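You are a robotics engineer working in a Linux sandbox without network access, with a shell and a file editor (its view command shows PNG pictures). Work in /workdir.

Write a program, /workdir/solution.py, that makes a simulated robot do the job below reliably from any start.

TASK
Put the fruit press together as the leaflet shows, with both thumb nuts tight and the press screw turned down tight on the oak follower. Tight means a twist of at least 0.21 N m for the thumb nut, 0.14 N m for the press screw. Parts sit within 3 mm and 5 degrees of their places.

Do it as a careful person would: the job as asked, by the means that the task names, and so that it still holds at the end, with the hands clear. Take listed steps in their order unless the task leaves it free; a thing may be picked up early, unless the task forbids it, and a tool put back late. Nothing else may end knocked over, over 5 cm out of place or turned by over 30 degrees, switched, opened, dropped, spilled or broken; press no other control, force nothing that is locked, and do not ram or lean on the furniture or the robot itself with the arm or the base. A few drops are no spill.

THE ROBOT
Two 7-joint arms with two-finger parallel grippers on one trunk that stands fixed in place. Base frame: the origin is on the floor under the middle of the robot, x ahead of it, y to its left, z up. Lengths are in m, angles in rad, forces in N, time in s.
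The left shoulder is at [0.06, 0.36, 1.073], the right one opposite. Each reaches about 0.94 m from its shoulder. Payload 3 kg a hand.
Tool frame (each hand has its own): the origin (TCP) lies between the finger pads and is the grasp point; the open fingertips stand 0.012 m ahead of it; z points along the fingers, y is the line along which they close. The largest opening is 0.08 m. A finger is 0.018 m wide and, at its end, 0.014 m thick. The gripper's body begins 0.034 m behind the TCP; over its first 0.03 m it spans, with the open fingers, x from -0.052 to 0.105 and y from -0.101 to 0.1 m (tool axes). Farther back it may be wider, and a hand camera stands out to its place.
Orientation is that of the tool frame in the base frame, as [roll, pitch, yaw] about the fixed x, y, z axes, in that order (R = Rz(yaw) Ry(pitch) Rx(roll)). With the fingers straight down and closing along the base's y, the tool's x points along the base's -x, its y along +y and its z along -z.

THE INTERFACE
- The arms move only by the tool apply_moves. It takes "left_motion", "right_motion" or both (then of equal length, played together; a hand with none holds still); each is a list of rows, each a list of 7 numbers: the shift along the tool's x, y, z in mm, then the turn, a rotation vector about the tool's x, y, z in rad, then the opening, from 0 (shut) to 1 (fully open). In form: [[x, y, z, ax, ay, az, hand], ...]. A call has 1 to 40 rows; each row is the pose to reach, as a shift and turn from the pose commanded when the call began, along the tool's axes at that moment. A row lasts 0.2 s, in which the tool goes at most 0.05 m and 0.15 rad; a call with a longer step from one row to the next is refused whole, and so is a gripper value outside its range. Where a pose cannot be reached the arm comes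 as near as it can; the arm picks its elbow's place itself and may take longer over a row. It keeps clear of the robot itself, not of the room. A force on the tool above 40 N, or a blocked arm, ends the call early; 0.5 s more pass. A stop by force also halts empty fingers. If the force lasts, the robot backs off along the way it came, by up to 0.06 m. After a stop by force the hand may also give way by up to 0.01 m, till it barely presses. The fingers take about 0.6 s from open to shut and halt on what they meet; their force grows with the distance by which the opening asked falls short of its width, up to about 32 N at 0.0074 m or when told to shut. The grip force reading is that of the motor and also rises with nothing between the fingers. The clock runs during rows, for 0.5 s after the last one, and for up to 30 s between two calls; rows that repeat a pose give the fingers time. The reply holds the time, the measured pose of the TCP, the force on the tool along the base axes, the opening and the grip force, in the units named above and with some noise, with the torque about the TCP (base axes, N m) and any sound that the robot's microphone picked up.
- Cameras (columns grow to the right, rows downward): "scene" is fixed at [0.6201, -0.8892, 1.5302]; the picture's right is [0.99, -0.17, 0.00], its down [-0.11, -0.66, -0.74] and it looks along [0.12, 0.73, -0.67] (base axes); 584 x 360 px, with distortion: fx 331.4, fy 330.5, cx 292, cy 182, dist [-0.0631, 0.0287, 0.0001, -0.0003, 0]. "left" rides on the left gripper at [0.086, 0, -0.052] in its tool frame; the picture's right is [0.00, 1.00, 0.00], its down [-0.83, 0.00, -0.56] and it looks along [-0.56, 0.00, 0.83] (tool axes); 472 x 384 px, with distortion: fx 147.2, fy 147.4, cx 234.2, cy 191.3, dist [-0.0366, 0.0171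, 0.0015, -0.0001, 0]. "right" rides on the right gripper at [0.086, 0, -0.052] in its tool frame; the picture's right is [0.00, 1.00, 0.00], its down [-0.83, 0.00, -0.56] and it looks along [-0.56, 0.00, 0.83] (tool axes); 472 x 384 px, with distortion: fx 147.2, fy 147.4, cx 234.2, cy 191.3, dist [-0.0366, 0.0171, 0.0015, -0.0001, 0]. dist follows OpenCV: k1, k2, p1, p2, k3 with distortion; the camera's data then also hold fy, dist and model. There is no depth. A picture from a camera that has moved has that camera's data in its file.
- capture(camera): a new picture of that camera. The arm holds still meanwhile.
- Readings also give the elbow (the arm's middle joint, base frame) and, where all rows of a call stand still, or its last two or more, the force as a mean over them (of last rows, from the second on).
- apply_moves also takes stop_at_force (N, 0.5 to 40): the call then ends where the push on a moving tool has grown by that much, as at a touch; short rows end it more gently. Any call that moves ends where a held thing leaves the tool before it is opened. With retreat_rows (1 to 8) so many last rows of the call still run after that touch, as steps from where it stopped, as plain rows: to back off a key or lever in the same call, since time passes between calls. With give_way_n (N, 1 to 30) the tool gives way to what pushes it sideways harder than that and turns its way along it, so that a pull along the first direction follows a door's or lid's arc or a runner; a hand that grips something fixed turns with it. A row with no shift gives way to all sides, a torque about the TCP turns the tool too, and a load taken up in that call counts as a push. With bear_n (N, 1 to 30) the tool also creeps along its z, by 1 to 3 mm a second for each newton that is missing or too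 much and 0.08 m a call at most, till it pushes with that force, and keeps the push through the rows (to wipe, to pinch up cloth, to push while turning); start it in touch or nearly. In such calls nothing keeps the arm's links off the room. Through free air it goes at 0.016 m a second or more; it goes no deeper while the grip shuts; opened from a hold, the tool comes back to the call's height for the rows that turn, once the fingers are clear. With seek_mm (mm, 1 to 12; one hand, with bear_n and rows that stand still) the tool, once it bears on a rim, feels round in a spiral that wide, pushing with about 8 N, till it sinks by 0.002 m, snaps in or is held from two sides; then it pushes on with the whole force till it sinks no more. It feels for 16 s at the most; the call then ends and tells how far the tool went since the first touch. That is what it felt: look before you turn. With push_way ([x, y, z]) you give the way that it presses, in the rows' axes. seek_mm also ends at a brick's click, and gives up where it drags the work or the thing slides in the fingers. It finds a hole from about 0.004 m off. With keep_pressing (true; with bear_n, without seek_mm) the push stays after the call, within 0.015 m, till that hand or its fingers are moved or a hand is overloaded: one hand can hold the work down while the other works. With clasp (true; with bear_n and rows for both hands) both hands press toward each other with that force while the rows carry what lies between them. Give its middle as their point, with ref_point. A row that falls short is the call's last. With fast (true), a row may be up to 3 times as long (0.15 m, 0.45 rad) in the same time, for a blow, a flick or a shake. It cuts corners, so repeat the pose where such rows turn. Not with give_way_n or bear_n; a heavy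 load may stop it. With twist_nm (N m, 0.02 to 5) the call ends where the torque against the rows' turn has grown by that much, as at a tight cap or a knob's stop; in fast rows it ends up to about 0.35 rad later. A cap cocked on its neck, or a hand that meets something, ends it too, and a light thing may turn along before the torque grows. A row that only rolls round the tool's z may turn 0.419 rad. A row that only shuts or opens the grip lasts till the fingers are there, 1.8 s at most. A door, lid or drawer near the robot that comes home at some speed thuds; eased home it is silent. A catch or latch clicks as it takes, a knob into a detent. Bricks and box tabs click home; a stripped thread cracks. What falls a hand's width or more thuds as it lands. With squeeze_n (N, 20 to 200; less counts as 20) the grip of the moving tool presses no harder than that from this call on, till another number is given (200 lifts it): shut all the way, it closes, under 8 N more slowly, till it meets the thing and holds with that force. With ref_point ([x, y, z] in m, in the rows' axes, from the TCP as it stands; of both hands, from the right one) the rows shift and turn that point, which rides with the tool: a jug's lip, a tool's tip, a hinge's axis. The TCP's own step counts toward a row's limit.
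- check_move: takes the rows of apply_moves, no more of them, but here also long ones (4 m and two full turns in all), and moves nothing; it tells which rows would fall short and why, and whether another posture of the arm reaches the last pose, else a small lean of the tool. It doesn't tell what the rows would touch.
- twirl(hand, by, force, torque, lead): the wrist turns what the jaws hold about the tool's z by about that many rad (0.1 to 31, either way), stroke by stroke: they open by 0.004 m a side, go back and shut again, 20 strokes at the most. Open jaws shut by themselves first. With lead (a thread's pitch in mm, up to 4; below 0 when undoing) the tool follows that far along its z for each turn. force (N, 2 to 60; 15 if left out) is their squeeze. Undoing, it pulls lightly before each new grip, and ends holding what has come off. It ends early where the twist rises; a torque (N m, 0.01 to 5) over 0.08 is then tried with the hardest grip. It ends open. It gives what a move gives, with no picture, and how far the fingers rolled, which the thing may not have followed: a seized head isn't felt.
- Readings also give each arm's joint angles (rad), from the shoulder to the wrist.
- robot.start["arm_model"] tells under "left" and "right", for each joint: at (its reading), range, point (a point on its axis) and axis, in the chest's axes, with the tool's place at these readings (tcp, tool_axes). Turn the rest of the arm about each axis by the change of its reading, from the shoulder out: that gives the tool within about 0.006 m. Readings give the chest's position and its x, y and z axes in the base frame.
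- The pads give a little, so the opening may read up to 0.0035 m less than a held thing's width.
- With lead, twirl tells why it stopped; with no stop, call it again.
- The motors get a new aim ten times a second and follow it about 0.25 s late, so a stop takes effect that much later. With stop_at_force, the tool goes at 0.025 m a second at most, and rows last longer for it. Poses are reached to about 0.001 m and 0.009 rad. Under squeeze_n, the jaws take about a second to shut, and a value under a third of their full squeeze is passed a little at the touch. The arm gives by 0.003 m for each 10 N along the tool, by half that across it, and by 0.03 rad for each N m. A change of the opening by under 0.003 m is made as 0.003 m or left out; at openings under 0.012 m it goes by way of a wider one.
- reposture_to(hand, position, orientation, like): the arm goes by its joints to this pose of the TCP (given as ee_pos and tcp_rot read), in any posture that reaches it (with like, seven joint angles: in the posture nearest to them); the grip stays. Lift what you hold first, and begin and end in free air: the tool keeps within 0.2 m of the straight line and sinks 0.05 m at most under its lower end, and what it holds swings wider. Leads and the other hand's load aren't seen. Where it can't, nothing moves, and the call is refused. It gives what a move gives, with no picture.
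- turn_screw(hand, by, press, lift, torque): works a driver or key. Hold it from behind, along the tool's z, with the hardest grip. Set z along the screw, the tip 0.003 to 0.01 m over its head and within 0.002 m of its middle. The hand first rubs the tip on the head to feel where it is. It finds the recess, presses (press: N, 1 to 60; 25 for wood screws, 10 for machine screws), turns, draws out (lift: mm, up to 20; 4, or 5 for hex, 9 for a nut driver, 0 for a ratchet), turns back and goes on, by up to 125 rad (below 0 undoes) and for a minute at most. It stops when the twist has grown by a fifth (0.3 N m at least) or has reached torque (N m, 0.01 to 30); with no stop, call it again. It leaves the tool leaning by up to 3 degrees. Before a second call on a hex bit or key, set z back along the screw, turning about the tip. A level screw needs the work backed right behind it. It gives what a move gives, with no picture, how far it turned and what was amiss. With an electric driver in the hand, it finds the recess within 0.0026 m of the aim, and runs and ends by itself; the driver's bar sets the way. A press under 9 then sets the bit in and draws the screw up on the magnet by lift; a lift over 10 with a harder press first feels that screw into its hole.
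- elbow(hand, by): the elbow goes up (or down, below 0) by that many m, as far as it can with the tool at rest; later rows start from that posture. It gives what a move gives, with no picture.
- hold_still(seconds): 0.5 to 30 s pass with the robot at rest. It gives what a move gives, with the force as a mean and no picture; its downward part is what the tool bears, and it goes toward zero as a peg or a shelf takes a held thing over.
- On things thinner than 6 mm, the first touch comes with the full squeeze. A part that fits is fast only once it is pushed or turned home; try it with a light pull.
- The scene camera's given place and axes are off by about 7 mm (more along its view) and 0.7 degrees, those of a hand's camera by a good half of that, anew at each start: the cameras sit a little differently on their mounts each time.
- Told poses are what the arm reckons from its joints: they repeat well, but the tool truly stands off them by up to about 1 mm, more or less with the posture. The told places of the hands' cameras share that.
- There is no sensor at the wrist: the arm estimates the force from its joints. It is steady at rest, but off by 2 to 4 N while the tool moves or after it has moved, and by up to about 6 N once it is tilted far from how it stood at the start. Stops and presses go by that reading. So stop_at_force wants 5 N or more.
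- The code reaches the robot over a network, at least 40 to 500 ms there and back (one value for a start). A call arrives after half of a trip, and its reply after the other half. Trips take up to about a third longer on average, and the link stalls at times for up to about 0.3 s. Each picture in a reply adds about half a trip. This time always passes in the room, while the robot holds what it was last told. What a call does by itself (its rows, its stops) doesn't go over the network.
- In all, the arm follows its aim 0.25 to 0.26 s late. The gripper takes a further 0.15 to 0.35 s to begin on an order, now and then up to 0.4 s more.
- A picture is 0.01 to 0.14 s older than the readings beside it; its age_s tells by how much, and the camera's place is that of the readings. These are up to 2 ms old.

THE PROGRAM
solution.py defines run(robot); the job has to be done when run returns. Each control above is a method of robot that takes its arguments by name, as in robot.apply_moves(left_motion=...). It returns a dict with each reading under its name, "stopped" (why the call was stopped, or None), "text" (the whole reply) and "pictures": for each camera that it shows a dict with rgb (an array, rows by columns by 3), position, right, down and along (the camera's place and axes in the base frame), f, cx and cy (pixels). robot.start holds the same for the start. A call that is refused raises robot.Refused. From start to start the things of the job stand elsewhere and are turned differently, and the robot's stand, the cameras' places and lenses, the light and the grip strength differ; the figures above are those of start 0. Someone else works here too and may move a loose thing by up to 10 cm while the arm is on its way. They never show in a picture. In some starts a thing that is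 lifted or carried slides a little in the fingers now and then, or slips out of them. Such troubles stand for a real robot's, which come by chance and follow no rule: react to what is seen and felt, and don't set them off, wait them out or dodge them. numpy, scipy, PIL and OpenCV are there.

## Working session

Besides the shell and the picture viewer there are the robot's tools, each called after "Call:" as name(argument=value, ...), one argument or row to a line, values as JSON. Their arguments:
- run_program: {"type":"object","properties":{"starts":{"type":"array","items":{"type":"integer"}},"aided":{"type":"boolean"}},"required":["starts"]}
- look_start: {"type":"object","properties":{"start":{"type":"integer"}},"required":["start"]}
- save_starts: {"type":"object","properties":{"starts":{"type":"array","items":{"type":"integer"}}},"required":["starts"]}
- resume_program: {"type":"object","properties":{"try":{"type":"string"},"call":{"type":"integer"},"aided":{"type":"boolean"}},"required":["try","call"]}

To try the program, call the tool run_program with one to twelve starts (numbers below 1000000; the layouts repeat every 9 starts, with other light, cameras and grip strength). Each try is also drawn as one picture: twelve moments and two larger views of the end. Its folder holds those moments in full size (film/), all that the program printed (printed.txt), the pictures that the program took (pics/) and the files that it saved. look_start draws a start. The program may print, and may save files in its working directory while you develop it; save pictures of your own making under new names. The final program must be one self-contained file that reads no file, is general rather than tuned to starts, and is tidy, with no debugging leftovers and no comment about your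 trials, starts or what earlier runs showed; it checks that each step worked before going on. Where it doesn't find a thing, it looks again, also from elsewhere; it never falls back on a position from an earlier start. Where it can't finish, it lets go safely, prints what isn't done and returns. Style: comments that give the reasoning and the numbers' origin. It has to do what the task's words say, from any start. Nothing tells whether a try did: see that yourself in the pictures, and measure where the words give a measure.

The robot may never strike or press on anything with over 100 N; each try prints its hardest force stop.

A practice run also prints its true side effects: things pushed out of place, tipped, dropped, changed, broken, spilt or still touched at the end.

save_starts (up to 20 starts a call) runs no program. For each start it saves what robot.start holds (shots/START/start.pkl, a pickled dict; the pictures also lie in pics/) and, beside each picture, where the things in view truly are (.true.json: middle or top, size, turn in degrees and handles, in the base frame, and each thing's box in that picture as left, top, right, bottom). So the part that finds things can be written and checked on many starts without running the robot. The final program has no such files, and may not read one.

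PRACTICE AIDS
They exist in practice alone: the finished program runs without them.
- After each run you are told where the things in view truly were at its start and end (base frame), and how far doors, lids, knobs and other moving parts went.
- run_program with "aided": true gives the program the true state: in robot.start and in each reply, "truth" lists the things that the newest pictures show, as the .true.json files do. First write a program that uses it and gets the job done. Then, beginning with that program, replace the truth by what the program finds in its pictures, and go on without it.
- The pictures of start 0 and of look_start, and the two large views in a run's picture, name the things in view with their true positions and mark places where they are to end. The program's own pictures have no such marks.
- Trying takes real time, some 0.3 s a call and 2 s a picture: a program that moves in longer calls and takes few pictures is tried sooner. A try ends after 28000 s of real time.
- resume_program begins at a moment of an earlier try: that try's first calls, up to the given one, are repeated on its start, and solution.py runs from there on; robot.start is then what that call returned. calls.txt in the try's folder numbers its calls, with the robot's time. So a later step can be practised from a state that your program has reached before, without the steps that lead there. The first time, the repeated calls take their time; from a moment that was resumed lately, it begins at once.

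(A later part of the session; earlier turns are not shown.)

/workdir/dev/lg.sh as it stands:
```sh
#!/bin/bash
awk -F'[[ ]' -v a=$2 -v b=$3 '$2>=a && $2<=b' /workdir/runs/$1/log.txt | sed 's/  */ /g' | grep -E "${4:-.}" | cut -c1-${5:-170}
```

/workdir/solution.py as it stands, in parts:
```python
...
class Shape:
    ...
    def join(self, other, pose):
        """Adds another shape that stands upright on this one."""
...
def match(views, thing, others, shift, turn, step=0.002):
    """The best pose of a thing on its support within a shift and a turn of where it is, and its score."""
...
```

Call:
run_program(
  starts=[61,62,67,68],
  aided=true,
)

```text
start 61: the program ran to its end; ended at 1571 s after 373 calls; force stops 0; side effects: none; picture: runs/035_start61/film.png
truly, at the start (base frame, m): press base middle [0.74, -0.011, 0.843], turned -92.0 degrees; pierced drain disc middle [0.892, 0.417, 0.748], turned -84.0 degrees; basket stave middle [0.632, 0.252, 0.8], turned -76.0 degrees; basket stave middle [0.647, 0.191, 0.8], turned -76.0 degrees; basket stave middle [0.683, 0.264, 0.8], turned -76.0 degrees; basket stave middle [0.697, 0.204, 0.8], turned -76.0 degrees; basket stave middle [0.733, 0.276, 0.8], turned -76.0 degrees; basket stave middle [0.748, 0.216, 0.8], turned -76.0 degrees; basket stave middle [0.621, -0.216, 0.8], turned -91.0 degrees; basket stave middle [0.62, -0.278, 0.8], turned -91.0 degrees; basket stave middle [0.673, -0.217, 0.8], turned -91.0 degrees; basket stave middle [0.672, -0.279, 0.8], turned -91.0 degrees; basket stave middle [0.725, -0.218, 0.8], turned -91.0 degrees; black hoop middle [0.922, 0.246, 0.75], turned -82.0 degrees; oak follower middle [0.828, -0.247, 0.799], turned -84.0 degrees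; red crossbar middle [0.783, -0.412, 0.753], turned 3.0 degrees
truly, at the end (base frame, m): press base middle [0.66, -0.016, 0.843], turned -94.0 degrees; basket stave middle [0.67, 0.049, 0.822], turned 5.0 degrees; basket stave middle [0.661, -0.081, 0.822], turned -12.0 degrees; black hoop middle [0.675, -0.018, 0.868], turned -97.0 degrees; oak follower middle [0.675, -0.017, 0.847], turned -88.0 degrees; red crossbar middle [0.675, -0.017, 0.925], turned 86.0 degrees; spacer sleeve middle [0.683, 0.107, 0.876], turned -131.0 degrees; spacer sleeve middle [0.668, -0.142, 0.876], turned -114.0 degrees; thumb nut middle [0.683, 0.108, 0.938], turned -103.0 degrees; thumb nut middle [0.667, -0.142, 0.938], turned -44.0 degrees; press screw middle [0.675, -0.017, 0.956], turned -118.0 degrees; peg block middle [0.702, 0.404, 0.759], turned -89.0 degrees; stave block middle [0.673, -0.248, 0.753], turned -91.0 degrees; stave block middle [0.69, 0.234, 0.753], turned -76.0 degrees
tighten thumb nut 1 of 2: the thumb nut is not tight on its seat
calls 367 sim 1555.0 real 3852
left [{'name': 'pierced drain disc', 'centre': [0.674, -0.018, 0.778], 'size': [0.109, 0.109, 0.017], 'yaw': 2.0, 'tilt': 0, 'foot_top_z': [0.77, 0.787]}]
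right [{'name': 'pierced drain disc', 'centre': [0.674, -0.018, 0.778], 'size': [0.109, 0.109, 0.017], 'yaw': 2.0, 'tilt': 0, 'foot_top_z': [0.77, 0.787]}]

start 62: the program ran to its end; ended at 1379 s after 361 calls; force stops 0; side effects: none; picture: runs/035_start62/film.png
truly, at the start (base frame, m): press base middle [0.807, 0.118, 0.843], turned -78.0 degrees; pierced drain disc middle [0.854, 0.593, 0.748], turned -104.0 degrees; basket stave middle [0.587, 0.35, 0.8], turned -75.0 degrees; basket stave middle [0.603, 0.29, 0.8], turned -75.0 degrees; basket stave middle [0.637, 0.363, 0.8], turned -75.0 degrees; basket stave middle [0.653, 0.303, 0.8], turned -75.0 degrees; basket stave middle [0.688, 0.376, 0.8], turned -75.0 degrees; basket stave middle [0.703, 0.316, 0.8], turned -75.0 degrees; basket stave middle [0.711, -0.115, 0.8], turned -101.0 degrees; basket stave middle [0.698, -0.176, 0.8], turned -101.0 degrees; basket stave middle [0.762, -0.125, 0.8], turned -101.0 degrees; basket stave middle [0.749, -0.186, 0.8], turned -101.0 degrees; basket stave middle [0.813, -0.136, 0.8], turned -101.0 degrees; black hoop middle [0.848, 0.404, 0.75], turned -84.0 degrees; oak follower middle [0.92, -0.119, 0.799], turned -83.0 degrees; red crossbar middle [0.819, -0.279, 0.753], turned 9.0 degrees
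truly, at the end (base frame, m): press base middle [0.664, 0.104, 0.843], turned -75.0 degrees; basket stave middle [0.688, 0.173, 0.822], turned -9.0 degrees; basket stave middle [0.622, 0.072, 0.822], turned -58.0 degrees; basket stave middle [0.721, 0.057, 0.822], turned -140.0 degrees; basket stave middle [0.722, 0.157, 0.822], turned -42.0 degrees; basket stave middle [0.687, 0.042, 0.822], turned -173.0 degrees; basket stave middle [0.623, 0.144, 0.822], turned -124.0 degrees; basket stave middle [0.652, 0.168, 0.822], turned -156.0 degrees; basket stave middle [0.612, 0.109, 0.822], turned -91.0 degrees; basket stave middle [0.65, 0.048, 0.822], turned 155.0 degrees; black hoop middle [0.678, 0.108, 0.868], turned -126.0 degrees; oak follower middle [0.678, 0.107, 0.847], turned -22.0 degrees; red crossbar middle [0.678, 0.107, 0.925], turned 105.0 degrees; spacer sleeve middle [0.645, 0.228, 0.876], turned -127.0 degrees; spacer sleeve middle [0.712, -0.013, 0.876], turned -142.0 degrees; thumb nut middle [0.645, 0.228, 0.938], turned -108.0 degrees
tighten thumb nut 1 of 2: the thumb nut is not tight on its seat
calls 356 sim 1366.5 real 3253
left [{'name': 'pierced drain disc', 'centre': [0.679, 0.108, 0.778], 'size': [0.109, 0.109, 0.017], 'yaw': -163.0, 'tilt': 0, 'foot_top_z': [0.77, 0.787]}]
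right [{'name': 'pierced drain disc', 'centre': [0.679, 0.108, 0.778], 'size': [0.109, 0.109, 0.017], 'yaw': -163.0, 'tilt': 0, 'foot_top_z': [0.77, 0.787]}]

start 67: the program ran to its end; ended at 1411 s after 383 calls; force stops 0; side effects: none; picture: runs/035_start67/film.png
truly, at the start (base frame, m): press base middle [0.765, 0.011, 0.843], turned -79.0 degrees; pierced drain disc middle [0.849, 0.514, 0.748], turned -107.0 degrees; basket stave middle [0.611, 0.319, 0.8], turned -82.0 degrees; basket stave middle [0.62, 0.258, 0.8], turned -82.0 degrees; basket stave middle [0.662, 0.327, 0.8], turned -82.0 degrees; basket stave middle [0.671, 0.265, 0.8], turned -82.0 degrees; basket stave middle [0.714, 0.334, 0.8], turned -82.0 degrees; basket stave middle [0.723, 0.273, 0.8], turned -82.0 degrees; basket stave middle [0.652, -0.209, 0.8], turned -83.0 degrees; basket stave middle [0.659, -0.27, 0.8], turned -83.0 degrees; basket stave middle [0.704, -0.202, 0.8], turned -83.0 degrees; basket stave middle [0.711, -0.264, 0.8], turned -83.0 degrees; basket stave middle [0.755, -0.196, 0.8], turned -83.0 degrees; black hoop middle [0.873, 0.304, 0.75], turned -95.0 degrees; oak follower middle [0.86, -0.212, 0.799], turned -83.0 degrees; red crossbar middle [0.772, -0.336, 0.753], turned 8.0 degrees
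truly, at the end (base frame, m): press base middle [0.664, 0.003, 0.843], turned -77.0 degrees; basket stave middle [0.621, -0.026, 0.822], turned -61.0 degrees; basket stave middle [0.684, -0.06, 0.822], turned 4.0 degrees; basket stave middle [0.647, -0.052, 0.822], turned -29.0 degrees; basket stave middle [0.725, 0.053, 0.822], turned -45.0 degrees; basket stave middle [0.655, 0.068, 0.822], turned -159.0 degrees; black hoop middle [0.679, 0.007, 0.867], turned -107.0 degrees; oak follower middle [0.679, 0.007, 0.846], turned -31.0 degrees; red crossbar middle [0.678, 0.007, 0.925], turned 103.0 degrees; spacer sleeve middle [0.651, 0.129, 0.876], turned -129.0 degrees; spacer sleeve middle [0.706, -0.116, 0.876], turned -138.0 degrees; thumb nut middle [0.706, -0.116, 0.938], turned -55.0 degrees; thumb nut middle [0.651, 0.128, 0.938], turned -10.0 degrees; press screw middle [0.678, 0.007, 0.956], turned -135.0 degrees; peg block middle [0.659, 0.463, 0.759], turned -78.0 degrees; stave block middle [0.666, 0.296, 0.753], turned -81.0 degrees
put in hoop 1 of 1: the hoop slipped out of the fingers
put in follower 1 of 1: the follower slipped out of the fingers
calls 378 sim 1397.9 real 3664
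left [{'name': 'pierced drain disc', 'centre': [0.677, 0.006, 0.778], 'size': [0.109, 0.109, 0.017], 'yaw': -143.0, 'tilt': 0, 'foot_top_z': [0.77, 0.787]}]
right [{'name': 'pierced drain disc', 'centre': [0.677, 0.006, 0.778], 'size': [0.109, 0.109, 0.017], 'yaw': -143.0, 'tilt': 0, 'foot_top_z': [0.77, 0.787]}]

start 68: the program ran to its end; ended at 1291 s after 355 calls; force stops 0; side effects: none; picture: runs/035_start68/film.png
truly, at the start (base frame, m): press base middle [0.779, -0.075, 0.843], turned -103.0 degrees; pierced drain disc middle [0.908, 0.369, 0.748], turned -105.0 degrees; basket stave middle [0.633, 0.207, 0.8], turned -83.0 degrees; basket stave middle [0.64, 0.146, 0.8], turned -83.0 degrees; basket stave middle [0.684, 0.213, 0.8], turned -83.0 degrees; basket stave middle [0.692, 0.152, 0.8], turned -83.0 degrees; basket stave middle [0.736, 0.219, 0.8], turned -83.0 degrees; basket stave middle [0.743, 0.158, 0.8], turned -83.0 degrees; basket stave middle [0.635, -0.312, 0.8], turned -96.0 degrees; basket stave middle [0.628, -0.374, 0.8], turned -96.0 degrees; basket stave middle [0.686, -0.318, 0.8], turned -96.0 degrees; basket stave middle [0.679, -0.38, 0.8], turned -96.0 degrees; basket stave middle [0.738, -0.324, 0.8], turned -96.0 degrees; black hoop middle [0.883, 0.201, 0.75], turned -88.0 degrees; oak follower middle [0.913, -0.334, 0.799], turned -92.0 degrees; red crossbar middle [0.798, -0.454, 0.753], turned -3.0 degrees
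truly, at the end (base frame, m): press base middle [0.678, -0.067, 0.843], turned -106.0 degrees; basket stave middle [0.664, -0.131, 0.822], turned -25.0 degrees; basket stave middle [0.636, -0.106, 0.822], turned -58.0 degrees; basket stave middle [0.664, -0.011, 0.822], turned 25.0 degrees; basket stave middle [0.701, -0.006, 0.822], turned -8.0 degrees; basket stave middle [0.735, -0.121, 0.822], turned -140.0 degrees; basket stave middle [0.755, -0.089, 0.822], turned -106.0 degrees; black hoop middle [0.693, -0.071, 0.867], turned -61.0 degrees; oak follower middle [0.691, -0.071, 0.847], turned -49.0 degrees; red crossbar middle [0.691, -0.071, 0.925], turned 74.0 degrees; spacer sleeve middle [0.656, -0.191, 0.876], turned -130.0 degrees; spacer sleeve middle [0.727, 0.049, 0.876], turned -143.0 degrees; thumb nut middle [0.656, -0.191, 0.938], turned -80.0 degrees; thumb nut middle [0.727, 0.049, 0.938], turned -128.0 degrees; press screw middle [0.691, -0.071, 0.956], turned -105.0 degrees; peg block middle [0.747, 0.346, 0.759], turned -95.0 degrees
calls 349 sim 1276.8 real 3194
left [{'name': 'pierced drain disc', 'centre': [0.692, -0.071, 0.778], 'size': [0.109, 0.109, 0.017], 'yaw': -166.0, 'tilt': 0, 'foot_top_z': [0.77, 0.787]}]
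right [{'name': 'pierced drain disc', 'centre': [0.692, -0.071, 0.778], 'size': [0.109, 0.109, 0.017], 'yaw': -166.0, 'tilt': 0, 'foot_top_z': [0.77, 0.787]}]
```

```bash
cd /workdir; cp tmp/final_034.py solution.py; cat > dev/t36.py <<'EOF'
import glob,re,sys,numpy as np
for d in sorted(sum((glob.glob(f'/workdir/runs/{r}_start*') for r in sys.argv[1:]),[])):
    task='';out=[]
    for l in open(d+'/log.txt'):
        if '=====' in l: task=l.split('=====')[1].strip()[:22]
        m=re.match(r'\[(\d+) (\d+)\]\s+(apply|twirl) (\w) (\d+) (F?) \[(.*?)\] \[(.*?)\]',l)
        if m:
            f=np.array(eval(m[8]))
            if np.linalg.norm(f)>29: out.append(f'{task}#{m[1]} {m[3]}{m[5]}{m[6]} {f.round().astype(int)}')
    print(d[-11:],' | '.join(out))
EOF
python3 dev/t36.py 033 035; for s in 62 67 68; do echo $s; sed -n 27,38p runs/034_start$s/calls.txt | awk '{printf "%s:%s%s ", $1,$2,substr($4,1,1)}'; echo;  sed -n 27,38p runs/035_start$s/calls.txt | awk '{printf "%s:%s%s ", $1,$2,substr($4,1,1)}'; echo; done
```

```text
033_start51 
033_start52 
033_start53 
033_start54 
033_start55 
033_start56 
033_start57 find the parts and dra#33 apply21 [29 -6 -6]
033_start58 
033_start59 find the parts and dra#32 apply33 [29 -4 -6]
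035_start61 find the parts and dra#31 apply40 [31  1 -6] | find the parts and dra#32 apply16 [29  0 -6]
035_start62 find the parts and dra#32 apply40 [28  3 -9]
035_start67 find the parts and dra#32 apply40 [29  3 -6]
035_start68 
62
27:51.0a 28:55.6a 29:58.5a 30:59.8a 31:80.6a 32:89.2a 33:97.8a 34:100.4a 35:101.7a 36:103.1a 37:104.7a 38:104.7c 
27:50.5a 28:55.0a 29:57.7a 30:58.7a 31:75.7a 32:84.3a 33:92.8a 34:95.4a 35:96.8a 36:98.2a 37:99.7a 38:99.8c 
67
27:54.4a 28:59.6a 29:62.6a 30:63.7a 31:83.9a 32:92.7a 33:98.9a 34:100.5a 35:102.0a 36:103.6a 37:103.8c 38:107.7a 
27:53.9a 28:59.0a 29:62.2a 30:63.3a 31:80.1a 32:88.8a 33:95.1a 34:96.6a 35:98.1a 36:99.7a 37:99.9c 38:103.4a 
68
27:54.4a 28:57.3a 29:58.4a 30:78.4a 31:87.0a 32:93.3a 33:94.7a 34:96.2a 35:97.8a 36:97.9c 37:104.6a 38:108.6a 
27:53.3a 28:56.4a 29:57.4a 30:74.0a 31:82.7a 32:88.9a 33:90.3a 34:91.8a 35:93.4a 36:93.5c 37:99.7a 38:103.7a 
```

```bash
cd /workdir; for s in 62 67 68; do echo $s; awk '{d=$2-p; p=$2; if ($4=="capture") printf "c "; else printf "%s%s%.1f ", ($1%10==0? "#"$1":" : ""), ($4=="twirl"?"T":($4=="apply_moves"?"":"R")), d}' runs/034_start$s/calls.txt; echo; done; grep -E "=====" runs/035_start62/log.txt | cut -c1-44 | tr '\n' ';'
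```

```text
62
2.1 c 2.5 c 2.1 5.0 c 3.1 c #10:3.5 c 3.3 c 4.5 c 2.5 4.7 c 3.1 c 3.4 c 3.3 c 4.4 c 3.0 4.6 2.9 #30:1.3 20.8 8.6 8.6 2.6 1.3 1.4 1.6 c 4.0 #40:5.0 c 1.3 1.3 1.3 6.4 c 1.2 3.7 1.1 #50:4.2 3.0 c 2.1 1.8 1.2 4.4 c 1.2 5.2 c 1.1 3.6 1.4 5.4 c 2.0 1.7 1.2 4.6 c 1.2 5.1 c 1.1 3.4 1.6 5.2 c 1.8 #80:1.8 1.2 4.5 c 1.1 5.2 c 1.1 3.4 1.6 #90:5.3 c 1.9 1.5 1.2 4.0 c 1.2 5.1 c #100:1.1 3.8 1.1 4.5 c 1.8 1.8 1.2 4.6 c #110:1.1 5.2 c 1.2 3.6 1.0 4.9 c 1.8 1.7 #120:1.0 4.2 c 1.1 5.2 c 1.1 3.6 1.1 4.9 #130:R1.9 4.2 c 1.7 1.5 1.0 5.6 c 1.1 5.1 c 1.1 3.4 1.4 5.2 c 1.7 1.6 1.1 5.0 c 1.1 5.2 c 1.1 3.4 1.6 4.6 c 1.8 #160:1.7 1.2 5.6 c 1.1 5.2 c 1.1 3.4 1.6 #170:5.0 c 1.6 1.8 1.2 4.9 c 1.1 5.2 c #180:1.2 3.7 1.1 4.2 c 1.6 1.8 1.2 4.6 c #190:1.2 5.2 c 1.1 3.5 1.0 5.5 4.0 c 1.2 #200:1.2 1.3 5.0 c 1.1 3.2 1.5 1.9 2.0 5.3 #210:3.1 4.7 3.1 5.1 5.1 4.4 c 1.3 1.7 1.7 #220:5.4 c 1.2 6.8 1.1 6.4 2.2 c 1.7 1.6 #230:1.2 4.1 c 1.2 6.8 1.1 4.8 c 1.7 1.6 #240:1.2 5.6 c 1.2 6.3 1.2 4.6 3.6 c 1.4 #250:1.8 1.9 5.2 c 2.0 1.0 2.1 c 2.5 c #260:2.1 1.2 1.8 4.5 c 1.3 1.3 1.7 6.0 c #270:1.1 3.2 1.6 6.8 c 1.2 1.4 1.2 4.8 c #280:1.2 3.4 1.1 4.5 2.8 c 1.2 1.8 T44.3 1.0 #290:T54.1 1.0 T45.0 1.0 T38.5 T16.7 1.7 1.9 4.1 1.3 #300:1.1 c 1.2 1.7 T15.1 T14.6 1.6 2.2 4.0 3.2 #310:3.9 c 1.2 1.8 T43.3 0.9 T52.7 1.0 T43.4 0.9 #320:T37.6 T12.6 1.7 2.2 4.1 4.3 2.6 c 1.6 1.6 #330:1.6 5.0 c 1.2 3.4 1.0 1.6 c 1.2 1.7 #340:T44.8 0.9 T52.9 1.0 T26.3 T12.6 1.9 1.9 5.4 3.7 #350:1.0 
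67
2.0 c 2.4 c 2.3 5.4 c 3.2 c #10:3.7 c 3.4 c 4.7 c 2.6 4.3 c 3.3 c 3.7 c 3.5 c 4.6 c 2.8 5.2 3.0 #30:1.1 20.2 8.8 6.2 1.6 1.5 1.6 c 3.9 5.3 c 1.4 1.6 1.3 6.5 c 1.3 3.7 1.4 4.4 #50:3.5 c 2.3 1.9 1.3 4.9 c 1.4 5.3 c #60:1.4 3.5 1.7 5.9 c 2.1 1.9 1.3 4.8 c #70:1.3 5.4 c 1.2 3.8 1.1 5.5 c 2.2 1.9 #80:1.3 1.6 3.9 c 3.4 c 3.5 c 19.7 1.5 c 3.4 c 3.4 c 15.0 c 2.1 1.9 1.3 #100:5.0 c 1.3 5.4 c 1.3 3.8 1.3 5.7 c #110:2.0 1.9 1.4 4.9 c 1.3 5.4 c 1.2 3.7 #120:1.3 5.5 c 1.9 2.0 1.3 5.0 c 1.3 5.3 c 1.3 3.5 1.8 6.1 c 1.7 1.7 1.7 6.2 c 1.4 5.3 c 1.3 3.8 1.2 5.7 4.7 c #150:1.9 1.7 1.3 5.7 c 1.3 5.3 c 1.3 3.7 #160:1.8 5.1 c 2.0 1.9 1.3 4.5 c 1.3 5.4 c 1.4 3.5 1.7 4.2 c 2.1 1.9 1.3 4.5 c 1.3 5.3 c 1.3 2.5 1.1 c 1.3 3.5 #190:1.8 4.1 c 1.9 1.9 1.3 4.8 c 1.3 5.3 c 1.3 2.7 1.1 c 1.4 3.9 1.3 4.1 c #210:1.9 1.9 1.3 4.5 c 1.4 5.3 c 1.3 2.4 #220:1.1 c 1.3 3.7 1.1 4.9 4.0 c 1.4 1.3 #230:1.4 5.1 c 1.3 3.4 1.3 2.0 2.2 5.1 4.9 #240:4.3 5.1 3.4 5.4 2.1 2.7 c 1.5 1.9 1.9 #250:5.1 c 1.4 6.7 1.7 7.1 2.5 c 2.2 1.5 #260:1.3 5.9 c 1.3 7.1 1.1 6.1 c 1.9 1.7 #270:1.3 4.5 c 1.4 6.8 1.3 4.0 4.3 c 1.7 #280:2.0 1.3 5.3 c 2.2 1.1 2.3 c 2.6 c #290:8.9 c 2.2 1.3 2.5 4.8 c 1.3 1.5 1.9 #300:6.1 c 1.3 2.8 1.1 6.6 c 1.3 1.5 1.9 #310:4.9 c 1.4 2.9 1.1 4.1 3.5 c 1.4 1.9 #320:T43.9 1.1 T53.1 1.1 T43.6 1.1 T36.9 T12.8 1.8 1.7 #330:4.1 3.9 3.7 c 1.4 1.9 T43.9 1.1 T52.8 1.1 #340:T43.7 1.1 T37.9 T12.8 1.7 2.2 4.3 4.0 2.9 c #350:1.9 1.6 2.3 5.3 c 1.4 3.6 1.1 1.7 c #360:1.4 1.9 T43.5 1.1 T52.9 1.1 T26.5 T13.0 2.0 1.8 #370:5.7 4.4 1.1 
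68
2.1 c 2.2 c 2.2 5.7 c 3.2 c #10:3.6 c 3.4 c 4.7 c 2.9 3.8 c 3.1 c 3.6 c 3.4 c 4.6 c 4.2 2.9 1.1 #30:20.0 8.6 6.3 1.4 1.5 1.6 c 6.7 4.0 c #40:1.4 1.4 1.2 6.3 c 1.2 3.5 1.6 4.0 3.2 c 2.2 1.8 1.5 4.6 c 1.2 5.3 c 1.2 #60:3.4 1.5 6.1 c 2.2 1.8 1.2 4.7 c 1.2 #70:5.3 c 1.2 3.4 1.7 5.9 c 2.0 1.7 1.2 #80:5.0 c 1.2 5.2 c 1.2 2.6 1.0 c 1.2 #90:2.4 1.1 1.0 2.3 1.0 1.0 3.5 1.2 5.8 c #100:1.9 1.6 1.2 5.7 c 1.3 5.2 c 1.3 2.5 #110:1.1 c 1.2 3.6 1.2 6.0 c 1.9 1.8 1.3 #120:5.6 c 1.3 5.2 c 1.2 3.8 1.2 6.0 5.2 c 1.8 1.9 1.2 4.4 c 1.2 5.2 c 1.2 #140:3.9 1.2 3.8 c 2.0 1.6 1.2 4.3 c 1.2 #150:5.2 c 1.2 3.4 1.5 3.7 c 1.9 1.8 1.3 #160:4.6 c 1.3 5.2 c 1.2 2.6 1.1 c 1.2 #170:3.9 1.1 4.1 c 1.9 1.8 1.2 5.1 c 1.2 #180:5.3 c 1.2 3.4 1.7 4.3 c 1.8 1.9 1.2 #190:4.9 c 1.2 5.3 c 1.2 3.9 1.2 4.3 c #200:1.7 1.9 1.2 4.9 c 1.2 5.3 c 1.2 3.4 #210:1.3 4.9 4.3 c 1.3 1.3 1.2 5.3 c 1.2 #220:2.7 1.2 5.4 4.2 5.3 3.7 5.0 4.0 4.8 2.2 #230:4.0 c 1.4 1.8 1.4 5.1 c 1.3 6.6 1.7 #240:5.6 2.8 c 1.8 1.5 1.2 5.6 c 1.2 6.8 #250:1.3 6.2 c 1.8 1.7 1.2 4.2 c 1.3 4.9 #260:1.5 4.3 3.2 c 16.6 2.2 c 4.1 1.8 1.2 #270:3.3 c 3.4 c 3.4 c 19.0 1.5 c 3.3 c 3.3 c 28.0 c 4.1 4.3 1.2 3.0 c #290:3.3 c 3.3 c 17.9 1.4 c 3.3 c 3.3 c 27.4 c 3.7 4.3 1.2 3.0 c 3.3 c #310:3.4 c 16.7 1.4 c 3.3 c 3.3 c 27.8 c 4.2 4.2 1.2 2.9 c 3.4 c 3.4 c #330:17.9 1.5 c 3.4 c 3.3 c 15.5 c 1.6 #340:1.6 1.7 4.9 c 1.2 3.4 1.2 1.0 4.8 1.2 c 3.4 c 3.4 c 15.5 1.4 c 3.3 c #360:3.3 c 11.7 c 1.6 1.8 1.8 6.0 c 2.0 #370:1.1 2.2 c 2.6 c 2.2 1.2 2.0 4.0 c #380:1.3 1.4 1.3 5.2 c 1.2 2.8 1.2 5.8 c #390:1.3 1.4 1.3 4.6 c 1.3 3.4 1.2 3.4 4.0 c 1.2 1.9 T44.1 1.0 T54.1 1.0 T44.1 1.1 T38.7 #410:T12.7 1.7 1.4 4.3 4.4 3.1 c 1.3 1.8 T44.9 #420:1.0 T54.6 1.0 T44.2 1.0 T38.8 T13.0 1.7 1.6 4.2 #430:3.5 3.2 c 1.7 1.7 1.8 5.0 c 1.3 3.5 #440:1.2 5.0 1.0 3.8 c 1.3 1.8 T43.6 1.0 T53.7 #450:1.1 T26.5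 T12.7 2.0 1.8 5.7 1.0 4.1 
[0 0] ===== find the parts and draw the base;[38 100] ===== put in drain disc 1 of 1;[49 124] ===== put in stave 1 of 11;[63 153] ===== put in stave 2 of 11;[76 180] ===== put in stave 3 of 11;[89 207] ===== put in stave 4 of 11;[102 233] ===== put in stave 5 of 11;[115 259] ===== put in stave 6 of 11;[128 285] ===== put in stave 7 of 11;[143 318] ===== put in stave 8 of 11;[156 345] ===== put in stave 9 of 11;[169 372] ===== put in stave 10 of 11;[182 399] ===== put in stave 11 of 11;[195 425] ===== put in hoop 1 of 1;[213 474] ===== put in follower 1 of 1;[224 504] ===== put in sleeve 1 of 2;[235 530] ===== put in sleeve 2 of 2;[245 554] ===== put in crossbar 1 of 1;[261 584] ===== put in thumb nut 1 of 2;[276 610] ===== put in thumb nut 2 of 2;[286 631] ===== tighten thumb nut 1 of 2;[302 841] ===== tighten thumb nut 1 of 2;[314 976] ===== tighten thumb nut 2 of 2;[330 1187] ===== put in press screw 1 of 1;[341 1210] ===== tighten press screw 1 of 1;
```

```bash
cd /workdir; cat > solution.py <<'EOF'
def run(robot):
    s = robot.start
    print(s.get('stopped'), s.get('time'), s.get('left_wrist_force'), s.get('right_wrist_force'))
EOF
```

```text
(no output)
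```

Call:
resume_program(
  try="034_start62",
  call=213,
  aided=true,
)

```text
start 62: the program ran to its end; ended at 482 s after 0 calls; force stops 1, the hardest at 45 N; side effects: press hoop is still touched; picture: runs/036_start62/film.png
truly, at the start (base frame, m): press base middle [0.807, 0.118, 0.843], turned -78.0 degrees; pierced drain disc middle [0.854, 0.593, 0.748], turned -104.0 degrees; basket stave middle [0.587, 0.35, 0.8], turned -75.0 degrees; basket stave middle [0.603, 0.29, 0.8], turned -75.0 degrees; basket stave middle [0.637, 0.363, 0.8], turned -75.0 degrees; basket stave middle [0.653, 0.303, 0.8], turned -75.0 degrees; basket stave middle [0.688, 0.376, 0.8], turned -75.0 degrees; basket stave middle [0.703, 0.316, 0.8], turned -75.0 degrees; basket stave middle [0.711, -0.115, 0.8], turned -101.0 degrees; basket stave middle [0.698, -0.176, 0.8], turned -101.0 degrees; basket stave middle [0.762, -0.125, 0.8], turned -101.0 degrees; basket stave middle [0.749, -0.186, 0.8], turned -101.0 degrees; basket stave middle [0.813, -0.136, 0.8], turned -101.0 degrees; black hoop middle [0.848, 0.404, 0.75], turned -84.0 degrees; oak follower middle [0.92, -0.119, 0.799], turned -83.0 degrees; red crossbar middle [0.819, -0.279, 0.753], turned 9.0 degrees
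truly, at the end (base frame, m): press base middle [0.665, 0.103, 0.843], turned -75.0 degrees; pierced drain disc middle [0.678, 0.108, 0.778], turned -163.0 degrees; basket stave middle [0.689, 0.173, 0.822], turned -9.0 degrees; basket stave middle [0.623, 0.072, 0.822], turned -58.0 degrees; basket stave middle [0.742, 0.088, 0.823], turned -107.0 degrees; basket stave middle [0.721, 0.057, 0.823], turned -140.0 degrees; basket stave middle [0.742, 0.125, 0.823], turned -75.0 degrees; basket stave middle [0.723, 0.156, 0.822], turned -42.0 degrees; basket stave middle [0.687, 0.042, 0.823], turned -172.0 degrees; basket stave middle [0.624, 0.144, 0.822], turned -124.0 degrees; basket stave middle [0.653, 0.168, 0.822], turned -157.0 degrees; basket stave middle [0.613, 0.108, 0.822], turned -91.0 degrees; basket stave middle [0.651, 0.048, 0.823], turned 155.0 degrees; black hoop middle [0.678, 0.109, 0.868], turned -127.0 degrees; oak follower middle [0.92, -0.119, 0.799], turned -83.0 degrees; red crossbar middle [0.819, -0.279, 0.753], turned 9.0 degrees
stopped in row 22 (left hand): the force on the tool changed by as much as was asked; the commanded pose now lies on the row's line, as far along as the tool got 482.4 [0.0, -1.3, 1.0] [-1.4, -2.0, 0.5]
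```

Call:
resume_program(
  try="034_start62",
  call=205,
  aided=true,
)

```text
start 62: the program ran to its end; ended at 456 s after 0 calls; force stops 1, the hardest at 45 N; side effects: press hoop is still touched; picture: runs/037_start62/film.png
truly, at the start (base frame, m): press base middle [0.807, 0.118, 0.843], turned -78.0 degrees; pierced drain disc middle [0.854, 0.593, 0.748], turned -104.0 degrees; basket stave middle [0.587, 0.35, 0.8], turned -75.0 degrees; basket stave middle [0.603, 0.29, 0.8], turned -75.0 degrees; basket stave middle [0.637, 0.363, 0.8], turned -75.0 degrees; basket stave middle [0.653, 0.303, 0.8], turned -75.0 degrees; basket stave middle [0.688, 0.376, 0.8], turned -75.0 degrees; basket stave middle [0.703, 0.316, 0.8], turned -75.0 degrees; basket stave middle [0.711, -0.115, 0.8], turned -101.0 degrees; basket stave middle [0.698, -0.176, 0.8], turned -101.0 degrees; basket stave middle [0.762, -0.125, 0.8], turned -101.0 degrees; basket stave middle [0.749, -0.186, 0.8], turned -101.0 degrees; basket stave middle [0.813, -0.136, 0.8], turned -101.0 degrees; black hoop middle [0.848, 0.404, 0.75], turned -84.0 degrees; oak follower middle [0.92, -0.119, 0.799], turned -83.0 degrees; red crossbar middle [0.819, -0.279, 0.753], turned 9.0 degrees
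truly, at the end (base frame, m): press base middle [0.665, 0.103, 0.843], turned -75.0 degrees; pierced drain disc middle [0.678, 0.108, 0.778], turned -163.0 degrees; basket stave middle [0.69, 0.173, 0.823], turned -9.0 degrees; basket stave middle [0.623, 0.073, 0.823], turned -58.0 degrees; basket stave middle [0.741, 0.088, 0.823], turned -107.0 degrees; basket stave middle [0.721, 0.058, 0.822], turned -140.0 degrees; basket stave middle [0.743, 0.124, 0.823], turned -75.0 degrees; basket stave middle [0.723, 0.156, 0.822], turned -41.0 degrees; basket stave middle [0.687, 0.043, 0.823], turned -173.0 degrees; basket stave middle [0.624, 0.144, 0.822], turned -124.0 degrees; basket stave middle [0.652, 0.168, 0.822], turned -157.0 degrees; basket stave middle [0.613, 0.108, 0.822], turned -91.0 degrees; basket stave middle [0.651, 0.048, 0.823], turned 154.0 degrees; black hoop middle [0.678, 0.11, 0.879], turned -125.0 degrees; oak follower middle [0.92, -0.119, 0.799], turned -83.0 degrees; red crossbar middle [0.819, -0.279, 0.753], turned 9.0 degrees
None 455.7 [-2.3, -1.0, 3.3] [-0.7, -1.9, 1.9]
```

```bash
cd /workdir; dev/lg.sh 035_start62 28 37 "apply" 190; dev/lg.sh 035_start62 195 213 "." 190
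```

```text
[28 55] apply l 20 [0.7901, 0.1217, 0.8143] [-0.2, 1.5, -1.8] 0.0 21.9 J [0.15 1.06 0.27]
[29 58] apply l 15 F [0.7906, 0.1216, 0.7827] [0.5, 0.7, 0.0] 0.0 21.7 stopped in row 11 (left hand): the force on the tool changed J [0.16 1.12 0.26]
[30 59] apply l 2 [0.7905, 0.1217, 0.7874] [0.5, -0.6, -2.9] 0.0 22.0 J [0.16 1.11 0.26]
[31 76] apply l 2 [0.7839, 0.1159, 0.787] [1.5, 1.4, -0.6] 0.0 22.1 J [0.16 1.09 0.26]
[32 84] apply l 40 [0.7219, 0.1096, 0.7879] [27.6, 3.4, -8.9] 0.0 21.9 J [0.14 0.88 0.26]
[33 93] apply l 40 [0.6519, 0.1003, 0.7881] [25.8, 5.6, -5.5] 0.0 21.7 J [0.16 0.73 0.26]
[34 95] apply l 10 [0.6348, 0.0975, 0.7884] [27.2, 4.8, -5.3] 0.0 21.8 J [0.17 0.69 0.26]
[35 97] apply l 4 [0.654, 0.0964, 0.7878] [-1.2, -0.4, -1.3] 0.0 21.4 J [0.17 0.74 0.26]
[36 98] apply l 4 [0.6539, 0.0965, 0.8878] [1.7, 0.1, -0.4] 0.0 21.7 J [0.11 0.56 0.34]
[37 100] apply l 1 [0.6539, 0.0965, 0.8875] [1.9, 0.1, -0.6] 0.0795 0.1 J [0.11 0.56 0.34]
[195 425] apply r 1 [0.6116, 0.1088, 0.8669] [0.2, -1.7, 0.8] 0.0241 0.0 J [0.37 0.83 0.44]
[195 425] ===== put in hoop 1 of 1
[195 425] take hoop left [ 0.814 0.344 0.764 -0.524 0. 0. ] tilt 0 width 0.017
[196 431] apply r 23 [0.4984, -0.4989, 1.0519] [-1.3, -1.8, 0.8] 0.0241 0.1 J [-0.32 -0.24 0.02]
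[196 431] adopt [-1.6 1.1 1.2 -3.6 9. -3.6]
[197 435] apply l 17 [0.815, 0.3432, 0.7972] [-0.3, 0.7, 0.3] 0.0339 0.0 J [-0.07 1.01 0.13]
[197 435] adopt [ 1.3 -0.4 1.5 0. 5.1 -1.1]
[198 435] look l drift [0. 0. 0. 0. 0. 0.]
[198 435] settle hoop [0.5 0.1 0. ] [0. 0. 0.] 0.68
[198 435] search hoop [0.8487 0.4035 0.7407] 0.00 up [0. 0. 1.] score 0.68
[199 436] apply l 2 [0.8142, 0.3439, 0.7759] [-0.4, 0.1, -1.8] 0.0339 0.0 J [-0.06 1.05 0.12]
[200 437] apply l 3 F [0.8137, 0.3439, 0.764] [0.0, -0.4, -0.5] 0.0339 0.1 J [-0.06 1.08 0.12]
[201 438] apply l 1 [0.8137, 0.3437, 0.764] [-0.3, -0.3, -0.6] 0.0168 27.9 J [-0.06 1.08 0.12]
[201 438] lower hoop [0. 0. 0.117] [ 0.611 0.089 0.881 -1.301 0. 0. ]
[202 443] apply l 22 [0.611, 0.089, 0.9174] [1.0, 0.9, -3.0] 0.0168 28.1 J [0.11 0.41 0.37]
[203 443] look l drift [ 0.4 -0.3 0.7 4.1 -1.5 -0.4]
[203 443] inhand hoop [-0.7 0.3 -0. ] [2. 3. 1.] 0.2
[203 443] base [ 1.5 -0.5 0. ] [ 0. 0. -0.] 0.48
[204 445] apply l 2 [0.6129, 0.0894, 0.905] [-0.1, 0.9, -1.6] 0.0168 27.6 J [0.11 0.43 0.36]
[205 448] apply l 13 F [0.6124, 0.0884, 0.8887] [-0.4, -1.7, -1.2] 0.0168 27.7 stopped in row 13 (left hand): the force on the tool changed J [0.12 0.46 0.36]
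[205 448] felt hoop True [ 0.7 -0.4 8.1] [-1. -5. -7.]
[206 449] apply l 1 [0.6128, 0.0893, 0.8885] [-1.4, -0.1, -1.4] 0.0339 0.1 J [0.12 0.46 0.36]
[207 451] apply l 5 [0.6126, 0.0897, 0.9833] [0.6, -0.1, -0.7] 0.0339 0.1 J [0.09 0.31 0.4 ]
[208 453] apply l 7 [0.728, 0.1573, 0.9115] [0.0, 0.9, -0.8] 0.0 22.7 J [0.04 0.65 0.3 ]
[209 458] apply l 23 F [0.7293, 0.1576, 0.8909] [-0.2, 0.4, 0.8] 0.0 21.7 stopped in row 23 (left hand): the force on the tool changed J [0.05 0.68 0.3 ]
[209 458] touch [0.727 0.1568 0.8787] 0.2
[210 461] apply l 11 [0.614, 0.1257, 0.9098] [0.2, 1.1, -0.6] 0.0 22.3 J [0.08 0.38 0.33]
[210 461] adopt [ 2.2 0.8 -1.9 1.4 6.9 0.6]
[211 466] apply l 21 F [0.6134, 0.1251, 0.8906] [0.3, 0.4, 1.3] 0.0 22.1 stopped in row 21 (left hand): the force on the tool changed J [0.09 0.42 0.32]
[211 466] touch [0.6118 0.1249 0.8787] -0.1
[212 469] apply l 11 [0.6969, 0.0415, 0.9107] [0.1, 0.1, 0.7] 0.0 22.0 J [0.26 0.69 0.26]
[213 474] apply l 23 F [0.6981, 0.0388, 0.8909] [-0.2, 1.2, 2.2] 0.0 22.2 stopped in row 23 (left hand): the force on the tool changed J [0.26 0.72 0.25]
[213 474] touch [0.697 0.0411 0.8787] 0.2
[213 474] ===== put in follower 1 of 1
[213 474] take follower right [ 0.917 -0.119 0.85 0.262 0.58 0.155] tilt 0 width 0.03
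```

```bash
cd /workdir; for s in 62; do echo $s; head -206 runs/035_start$s/calls.txt | awk '{d=$2-p; p=$2; if ($4=="capture") printf "c "; else printf "%s%s%.1f ", ($1%10==0? "#"$1":" : ""), ($4=="twirl"?"T":($4=="apply_moves"?"":"R")), d}' ; echo; done; dev/lg.sh 035_start62 39 63 "apply|felt" 150
```

```text
62
2.1 c 2.5 c 2.1 4.8 c 3.0 c #10:3.5 c 3.3 c 4.4 c 2.5 4.7 c 3.1 c 3.6 c 3.3 c 4.0 c 2.9 4.5 2.7 #30:1.0 17.0 8.6 8.5 2.6 1.4 1.4 1.5 c 3.6 #40:4.9 c 1.2 1.4 1.1 6.4 c 1.1 3.6 1.2 #50:3.8 3.0 c 1.9 1.8 1.2 4.3 c 1.1 5.2 c 1.1 3.4 1.6 5.3 c 1.9 1.8 1.1 4.6 c 1.1 5.2 c 1.1 3.4 1.6 5.3 c 1.8 #80:1.8 1.2 4.6 c 1.2 5.1 c 1.1 3.7 1.1 #90:5.4 c 1.8 1.6 1.1 4.0 c 1.1 5.2 c #100:1.1 3.6 1.0 4.3 c 1.7 1.7 1.2 4.6 c #110:1.1 5.2 c 1.1 3.4 1.2 4.8 c 1.6 1.8 #120:1.2 4.2 c 1.1 5.2 c 1.2 3.3 1.2 4.7 #130:R1.8 4.2 c 1.6 1.6 1.1 5.8 c 1.1 5.2 c 1.2 3.3 1.4 5.2 c 1.7 1.6 1.1 5.0 c 1.1 5.2 c 1.2 3.3 1.6 4.6 c 1.8 #160:1.8 1.2 5.5 c 1.2 5.1 c 1.1 3.4 1.1 #170:5.0 c 1.8 1.8 1.2 4.7 c 1.2 5.1 c #180:1.1 3.4 1.2 4.2 c 1.8 1.7 1.2 4.8 c #190:1.2 5.2 c 1.2 3.3 1.6 5.6 4.0 c 1.3 #200:1.2 1.2 4.9 c 1.2 3.4 1.0 
[39 103] apply l 5 [0.6545, 0.0961, 0.9827] [1.5, 0.8, -1.4] 0.0795 0.0 J [0.1 0.42 0.36]
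[40 108] apply l 22 [0.8534, 0.5931, 0.795] [1.1, 0.4, -1.1] 0.0394 0.1 J [-0.37 1.16 0.13]
[42 110] apply l 2 [0.853, 0.5931, 0.7749] [-0.1, 0.2, -0.9] 0.0394 0.0 J [-0.36 1.2 0.12]
[43 111] apply l 4 F [0.853, 0.5931, 0.76] [0.4, 0.1, 0.9] 0.0394 0.1 J [-0.36 1.24 0.12]
[44 112] apply l 1 [0.853, 0.5931, 0.7601] [0.3, 0.0, 0.8] 0.0212 28.4 J [-0.36 1.24 0.12]
[45 118] apply l 29 [0.6771, 0.1088, 0.8257] [0.3, 1.8, -0.4] 0.0212 28.2 J [-0.05 0.68 0.41]
[47 120] apply l 2 [0.6779, 0.109, 0.8141] [-0.5, 1.5, -1.8] 0.0212 27.8 J [-0.04 0.71 0.4 ]
[48 123] apply l 14 F [0.6782, 0.1091, 0.79] [-0.3, 0.4, -0.3] 0.0212 28.2 stopped in row 14 (left hand): the force on the tool changed J [-0.01 0.76 
[48 123] felt drain disc True [-0.2 0.7 0.2] [-0. 2. 1.]
[49 124] apply l 1 [0.6781, 0.1091, 0.79] [-0.4, 0.6, -0.3] 0.04 0.1 J [-0.01 0.76 0.37]
[50 128] apply l 8 [0.6772, 0.1082, 0.9837] [-0.6, 1.1, -0.4] 0.04 0.2 J [-0.19 0.39 0.59]
[51 131] apply l 12 [0.6877, 0.3769, 0.8911] [-0.4, 0.9, -0.7] 0.0241 0.1 J [-0.49 0.52 0.5 ]
[53 133] apply l 2 [0.688, 0.3763, 0.8706] [0.0, 2.7, -1.0] 0.0241 0.0 J [-0.48 0.56 0.48]
[54 135] apply l 6 F [0.6887, 0.3766, 0.8444] [-0.3, 0.4, 0.4] 0.0241 0.1 J [-0.46 0.61 0.46]
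[55 136] apply l 1 [0.6887, 0.3765, 0.8446] [0.4, 0.1, -1.2] 0.0119 28.3 J [-0.46 0.61 0.46]
[56 141] apply l 19 [0.7417, 0.126, 0.9893] [1.2, 1.5, -1.3] 0.0119 28.0 J [-0.09 0.69 0.58]
[58 142] apply l 2 [0.7431, 0.1248, 0.9782] [1.1, 1.1, -1.0] 0.0119 28.2 J [-0.08 0.71 0.57]
[59 147] apply l 23 F [0.743, 0.1255, 0.8915] [0.1, 0.7, 0.5] 0.0119 28.1 J [-0.08 0.82 0.55]
[59 147] felt stave False [ 0.7 -0. 25. ] [-1. -1. 1.]
[61 148] apply l 2 [0.743, 0.1255, 0.8913] [0.1, 0.6, 0.3] 0.0119 28.3 J [-0.08 0.82 0.55]
[62 152] apply l 14 F [0.743, 0.1248, 0.8667] [-2.4, 2.0, 4.6] 0.0119 27.9 J [-0.07 0.86 0.53]
[62 152] felt stave False [-0.3 -0.3 0.2] [ 6. 4. -0.]
[63 153] apply l 1 [0.7429, 0.1247, 0.8667] [-0.7, 1.1, -0.8] 0.0241 0.0 J [-0.07 0.86 0.53]
```

Call:
resume_program(
  try="034_start62",
  call=101,
  aided=true,
)

```text
start 62: the program ran to its end; ended at 239 s after 0 calls; force stops 0; side effects: press stave5 is still touched; picture: runs/038_start62/film.png
truly, at the start (base frame, m): press base middle [0.807, 0.118, 0.843], turned -78.0 degrees; pierced drain disc middle [0.854, 0.593, 0.748], turned -104.0 degrees; basket stave middle [0.587, 0.35, 0.8], turned -75.0 degrees; basket stave middle [0.603, 0.29, 0.8], turned -75.0 degrees; basket stave middle [0.637, 0.363, 0.8], turned -75.0 degrees; basket stave middle [0.653, 0.303, 0.8], turned -75.0 degrees; basket stave middle [0.688, 0.376, 0.8], turned -75.0 degrees; basket stave middle [0.703, 0.316, 0.8], turned -75.0 degrees; basket stave middle [0.711, -0.115, 0.8], turned -101.0 degrees; basket stave middle [0.698, -0.176, 0.8], turned -101.0 degrees; basket stave middle [0.762, -0.125, 0.8], turned -101.0 degrees; basket stave middle [0.749, -0.186, 0.8], turned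 -101.0 degrees; basket stave middle [0.813, -0.136, 0.8], turned -101.0 degrees; black hoop middle [0.848, 0.404, 0.75], turned -84.0 degrees; oak follower middle [0.92, -0.119, 0.799], turned -83.0 degrees; red crossbar middle [0.819, -0.279, 0.753], turned 9.0 degrees
truly, at the end (base frame, m): press base middle [0.665, 0.103, 0.843], turned -75.0 degrees; pierced drain disc middle [0.678, 0.108, 0.778], turned -163.0 degrees; basket stave middle [0.69, 0.172, 0.822], turned -9.0 degrees; basket stave middle [0.603, 0.29, 0.8], turned -75.0 degrees; basket stave middle [0.742, 0.087, 0.822], turned -107.0 degrees; basket stave middle [0.653, 0.303, 0.8], turned -75.0 degrees; basket stave middle [0.743, 0.125, 0.822], turned -75.0 degrees; basket stave middle [0.723, 0.156, 0.823], turned -41.0 degrees; basket stave middle [0.711, -0.115, 0.8], turned -101.0 degrees; basket stave middle [0.698, -0.176, 0.8], turned -101.0 degrees; basket stave middle [0.762, -0.125, 0.8], turned -101.0 degrees; basket stave middle [0.749, -0.186, 0.8], turned -101.0 degrees; basket stave middle [0.813, -0.136, 0.8], turned -101.0 degrees; black hoop middle [0.848, 0.404, 0.75], turned -84.0 degrees; oak follower middle [0.92, -0.119, 0.799], turned -83.0 degrees; red crossbar middle [0.819, -0.279, 0.753], turned 9.0 degrees
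stopped in row 15 (left hand): the force on the tool changed by as much as was asked; the commanded pose now lies on the row's line, as far along as the tool got 239.2 [2.9, 0.9, 0.9] [-1.2, -2.8, 0.2]
```

Call:
resume_program(
  try="034_start62",
  call=155,
  aided=true,
)

```text
start 62: the program ran to its end; ended at 351 s after 0 calls; force stops 0; side effects: press stave8 is still touched; picture: runs/039_start62/film.png
truly, at the start (base frame, m): press base middle [0.807, 0.118, 0.843], turned -78.0 degrees; pierced drain disc middle [0.854, 0.593, 0.748], turned -104.0 degrees; basket stave middle [0.587, 0.35, 0.8], turned -75.0 degrees; basket stave middle [0.603, 0.29, 0.8], turned -75.0 degrees; basket stave middle [0.637, 0.363, 0.8], turned -75.0 degrees; basket stave middle [0.653, 0.303, 0.8], turned -75.0 degrees; basket stave middle [0.688, 0.376, 0.8], turned -75.0 degrees; basket stave middle [0.703, 0.316, 0.8], turned -75.0 degrees; basket stave middle [0.711, -0.115, 0.8], turned -101.0 degrees; basket stave middle [0.698, -0.176, 0.8], turned -101.0 degrees; basket stave middle [0.762, -0.125, 0.8], turned -101.0 degrees; basket stave middle [0.749, -0.186, 0.8], turned -101.0 degrees; basket stave middle [0.813, -0.136, 0.8], turned -101.0 degrees; black hoop middle [0.848, 0.404, 0.75], turned -84.0 degrees; oak follower middle [0.92, -0.119, 0.799], turned -83.0 degrees; red crossbar middle [0.819, -0.279, 0.753], turned 9.0 degrees
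truly, at the end (base frame, m): press base middle [0.665, 0.103, 0.843], turned -75.0 degrees; pierced drain disc middle [0.678, 0.108, 0.778], turned -163.0 degrees; basket stave middle [0.69, 0.172, 0.822], turned -9.0 degrees; basket stave middle [0.623, 0.073, 0.822], turned -58.0 degrees; basket stave middle [0.742, 0.087, 0.822], turned -107.0 degrees; basket stave middle [0.722, 0.057, 0.822], turned -140.0 degrees; basket stave middle [0.743, 0.125, 0.822], turned -75.0 degrees; basket stave middle [0.723, 0.156, 0.822], turned -41.0 degrees; basket stave middle [0.687, 0.042, 0.822], turned -173.0 degrees; basket stave middle [0.698, -0.176, 0.8], turned -101.0 degrees; basket stave middle [0.652, 0.168, 0.823], turned -157.0 degrees; basket stave middle [0.749, -0.186, 0.8], turned -101.0 degrees; basket stave middle [0.812, -0.135, 0.8], turned -101.0 degrees; black hoop middle [0.848, 0.404, 0.75], turned -84.0 degrees; oak follower middle [0.92, -0.119, 0.799], turned -83.0 degrees; red crossbar middle [0.819, -0.279, 0.753], turned 9.0 degrees
None 351.1 [0.8, 1.4, -1.7] [-2.1, -3.6, 5.3]
```

Call:
resume_program(
  try="034_start62",
  call=181,
  aided=true,
)

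```text
start 62: the program ran to its end; ended at 406 s after 0 calls; force stops 1, the hardest at 45 N; side effects: press stave7 is still touched; picture: runs/040_start62/film.png
truly, at the start (base frame, m): press base middle [0.807, 0.118, 0.843], turned -78.0 degrees; pierced drain disc middle [0.854, 0.593, 0.748], turned -104.0 degrees; basket stave middle [0.587, 0.35, 0.8], turned -75.0 degrees; basket stave middle [0.603, 0.29, 0.8], turned -75.0 degrees; basket stave middle [0.637, 0.363, 0.8], turned -75.0 degrees; basket stave middle [0.653, 0.303, 0.8], turned -75.0 degrees; basket stave middle [0.688, 0.376, 0.8], turned -75.0 degrees; basket stave middle [0.703, 0.316, 0.8], turned -75.0 degrees; basket stave middle [0.711, -0.115, 0.8], turned -101.0 degrees; basket stave middle [0.698, -0.176, 0.8], turned -101.0 degrees; basket stave middle [0.762, -0.125, 0.8], turned -101.0 degrees; basket stave middle [0.749, -0.186, 0.8], turned -101.0 degrees; basket stave middle [0.813, -0.136, 0.8], turned -101.0 degrees; black hoop middle [0.848, 0.404, 0.75], turned -84.0 degrees; oak follower middle [0.92, -0.119, 0.799], turned -83.0 degrees; red crossbar middle [0.819, -0.279, 0.753], turned 9.0 degrees
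truly, at the end (base frame, m): press base middle [0.665, 0.103, 0.843], turned -75.0 degrees; pierced drain disc middle [0.678, 0.108, 0.778], turned -163.0 degrees; basket stave middle [0.69, 0.172, 0.822], turned -9.0 degrees; basket stave middle [0.623, 0.073, 0.822], turned -58.0 degrees; basket stave middle [0.742, 0.087, 0.822], turned -107.0 degrees; basket stave middle [0.722, 0.057, 0.822], turned -140.0 degrees; basket stave middle [0.743, 0.125, 0.822], turned -75.0 degrees; basket stave middle [0.723, 0.156, 0.822], turned -41.0 degrees; basket stave middle [0.687, 0.042, 0.822], turned -173.0 degrees; basket stave middle [0.624, 0.144, 0.823], turned -124.0 degrees; basket stave middle [0.652, 0.168, 0.822], turned -157.0 degrees; basket stave middle [0.749, -0.185, 0.8], turned -101.0 degrees; basket stave middle [0.651, 0.047, 0.822], turned 154.0 degrees; black hoop middle [0.848, 0.404, 0.75], turned -84.0 degrees; oak follower middle [0.92, -0.119, 0.799], turned -83.0 degrees; red crossbar middle [0.819, -0.279, 0.753], turned 9.0 degrees
stopped in row 14 (right hand): the force on the tool changed by as much as was asked; the commanded pose now lies on the row's line, as far along as the tool got 406.1 [1.2, 0.2, -1.3] [-0.2, -1.4, 1.7]
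```

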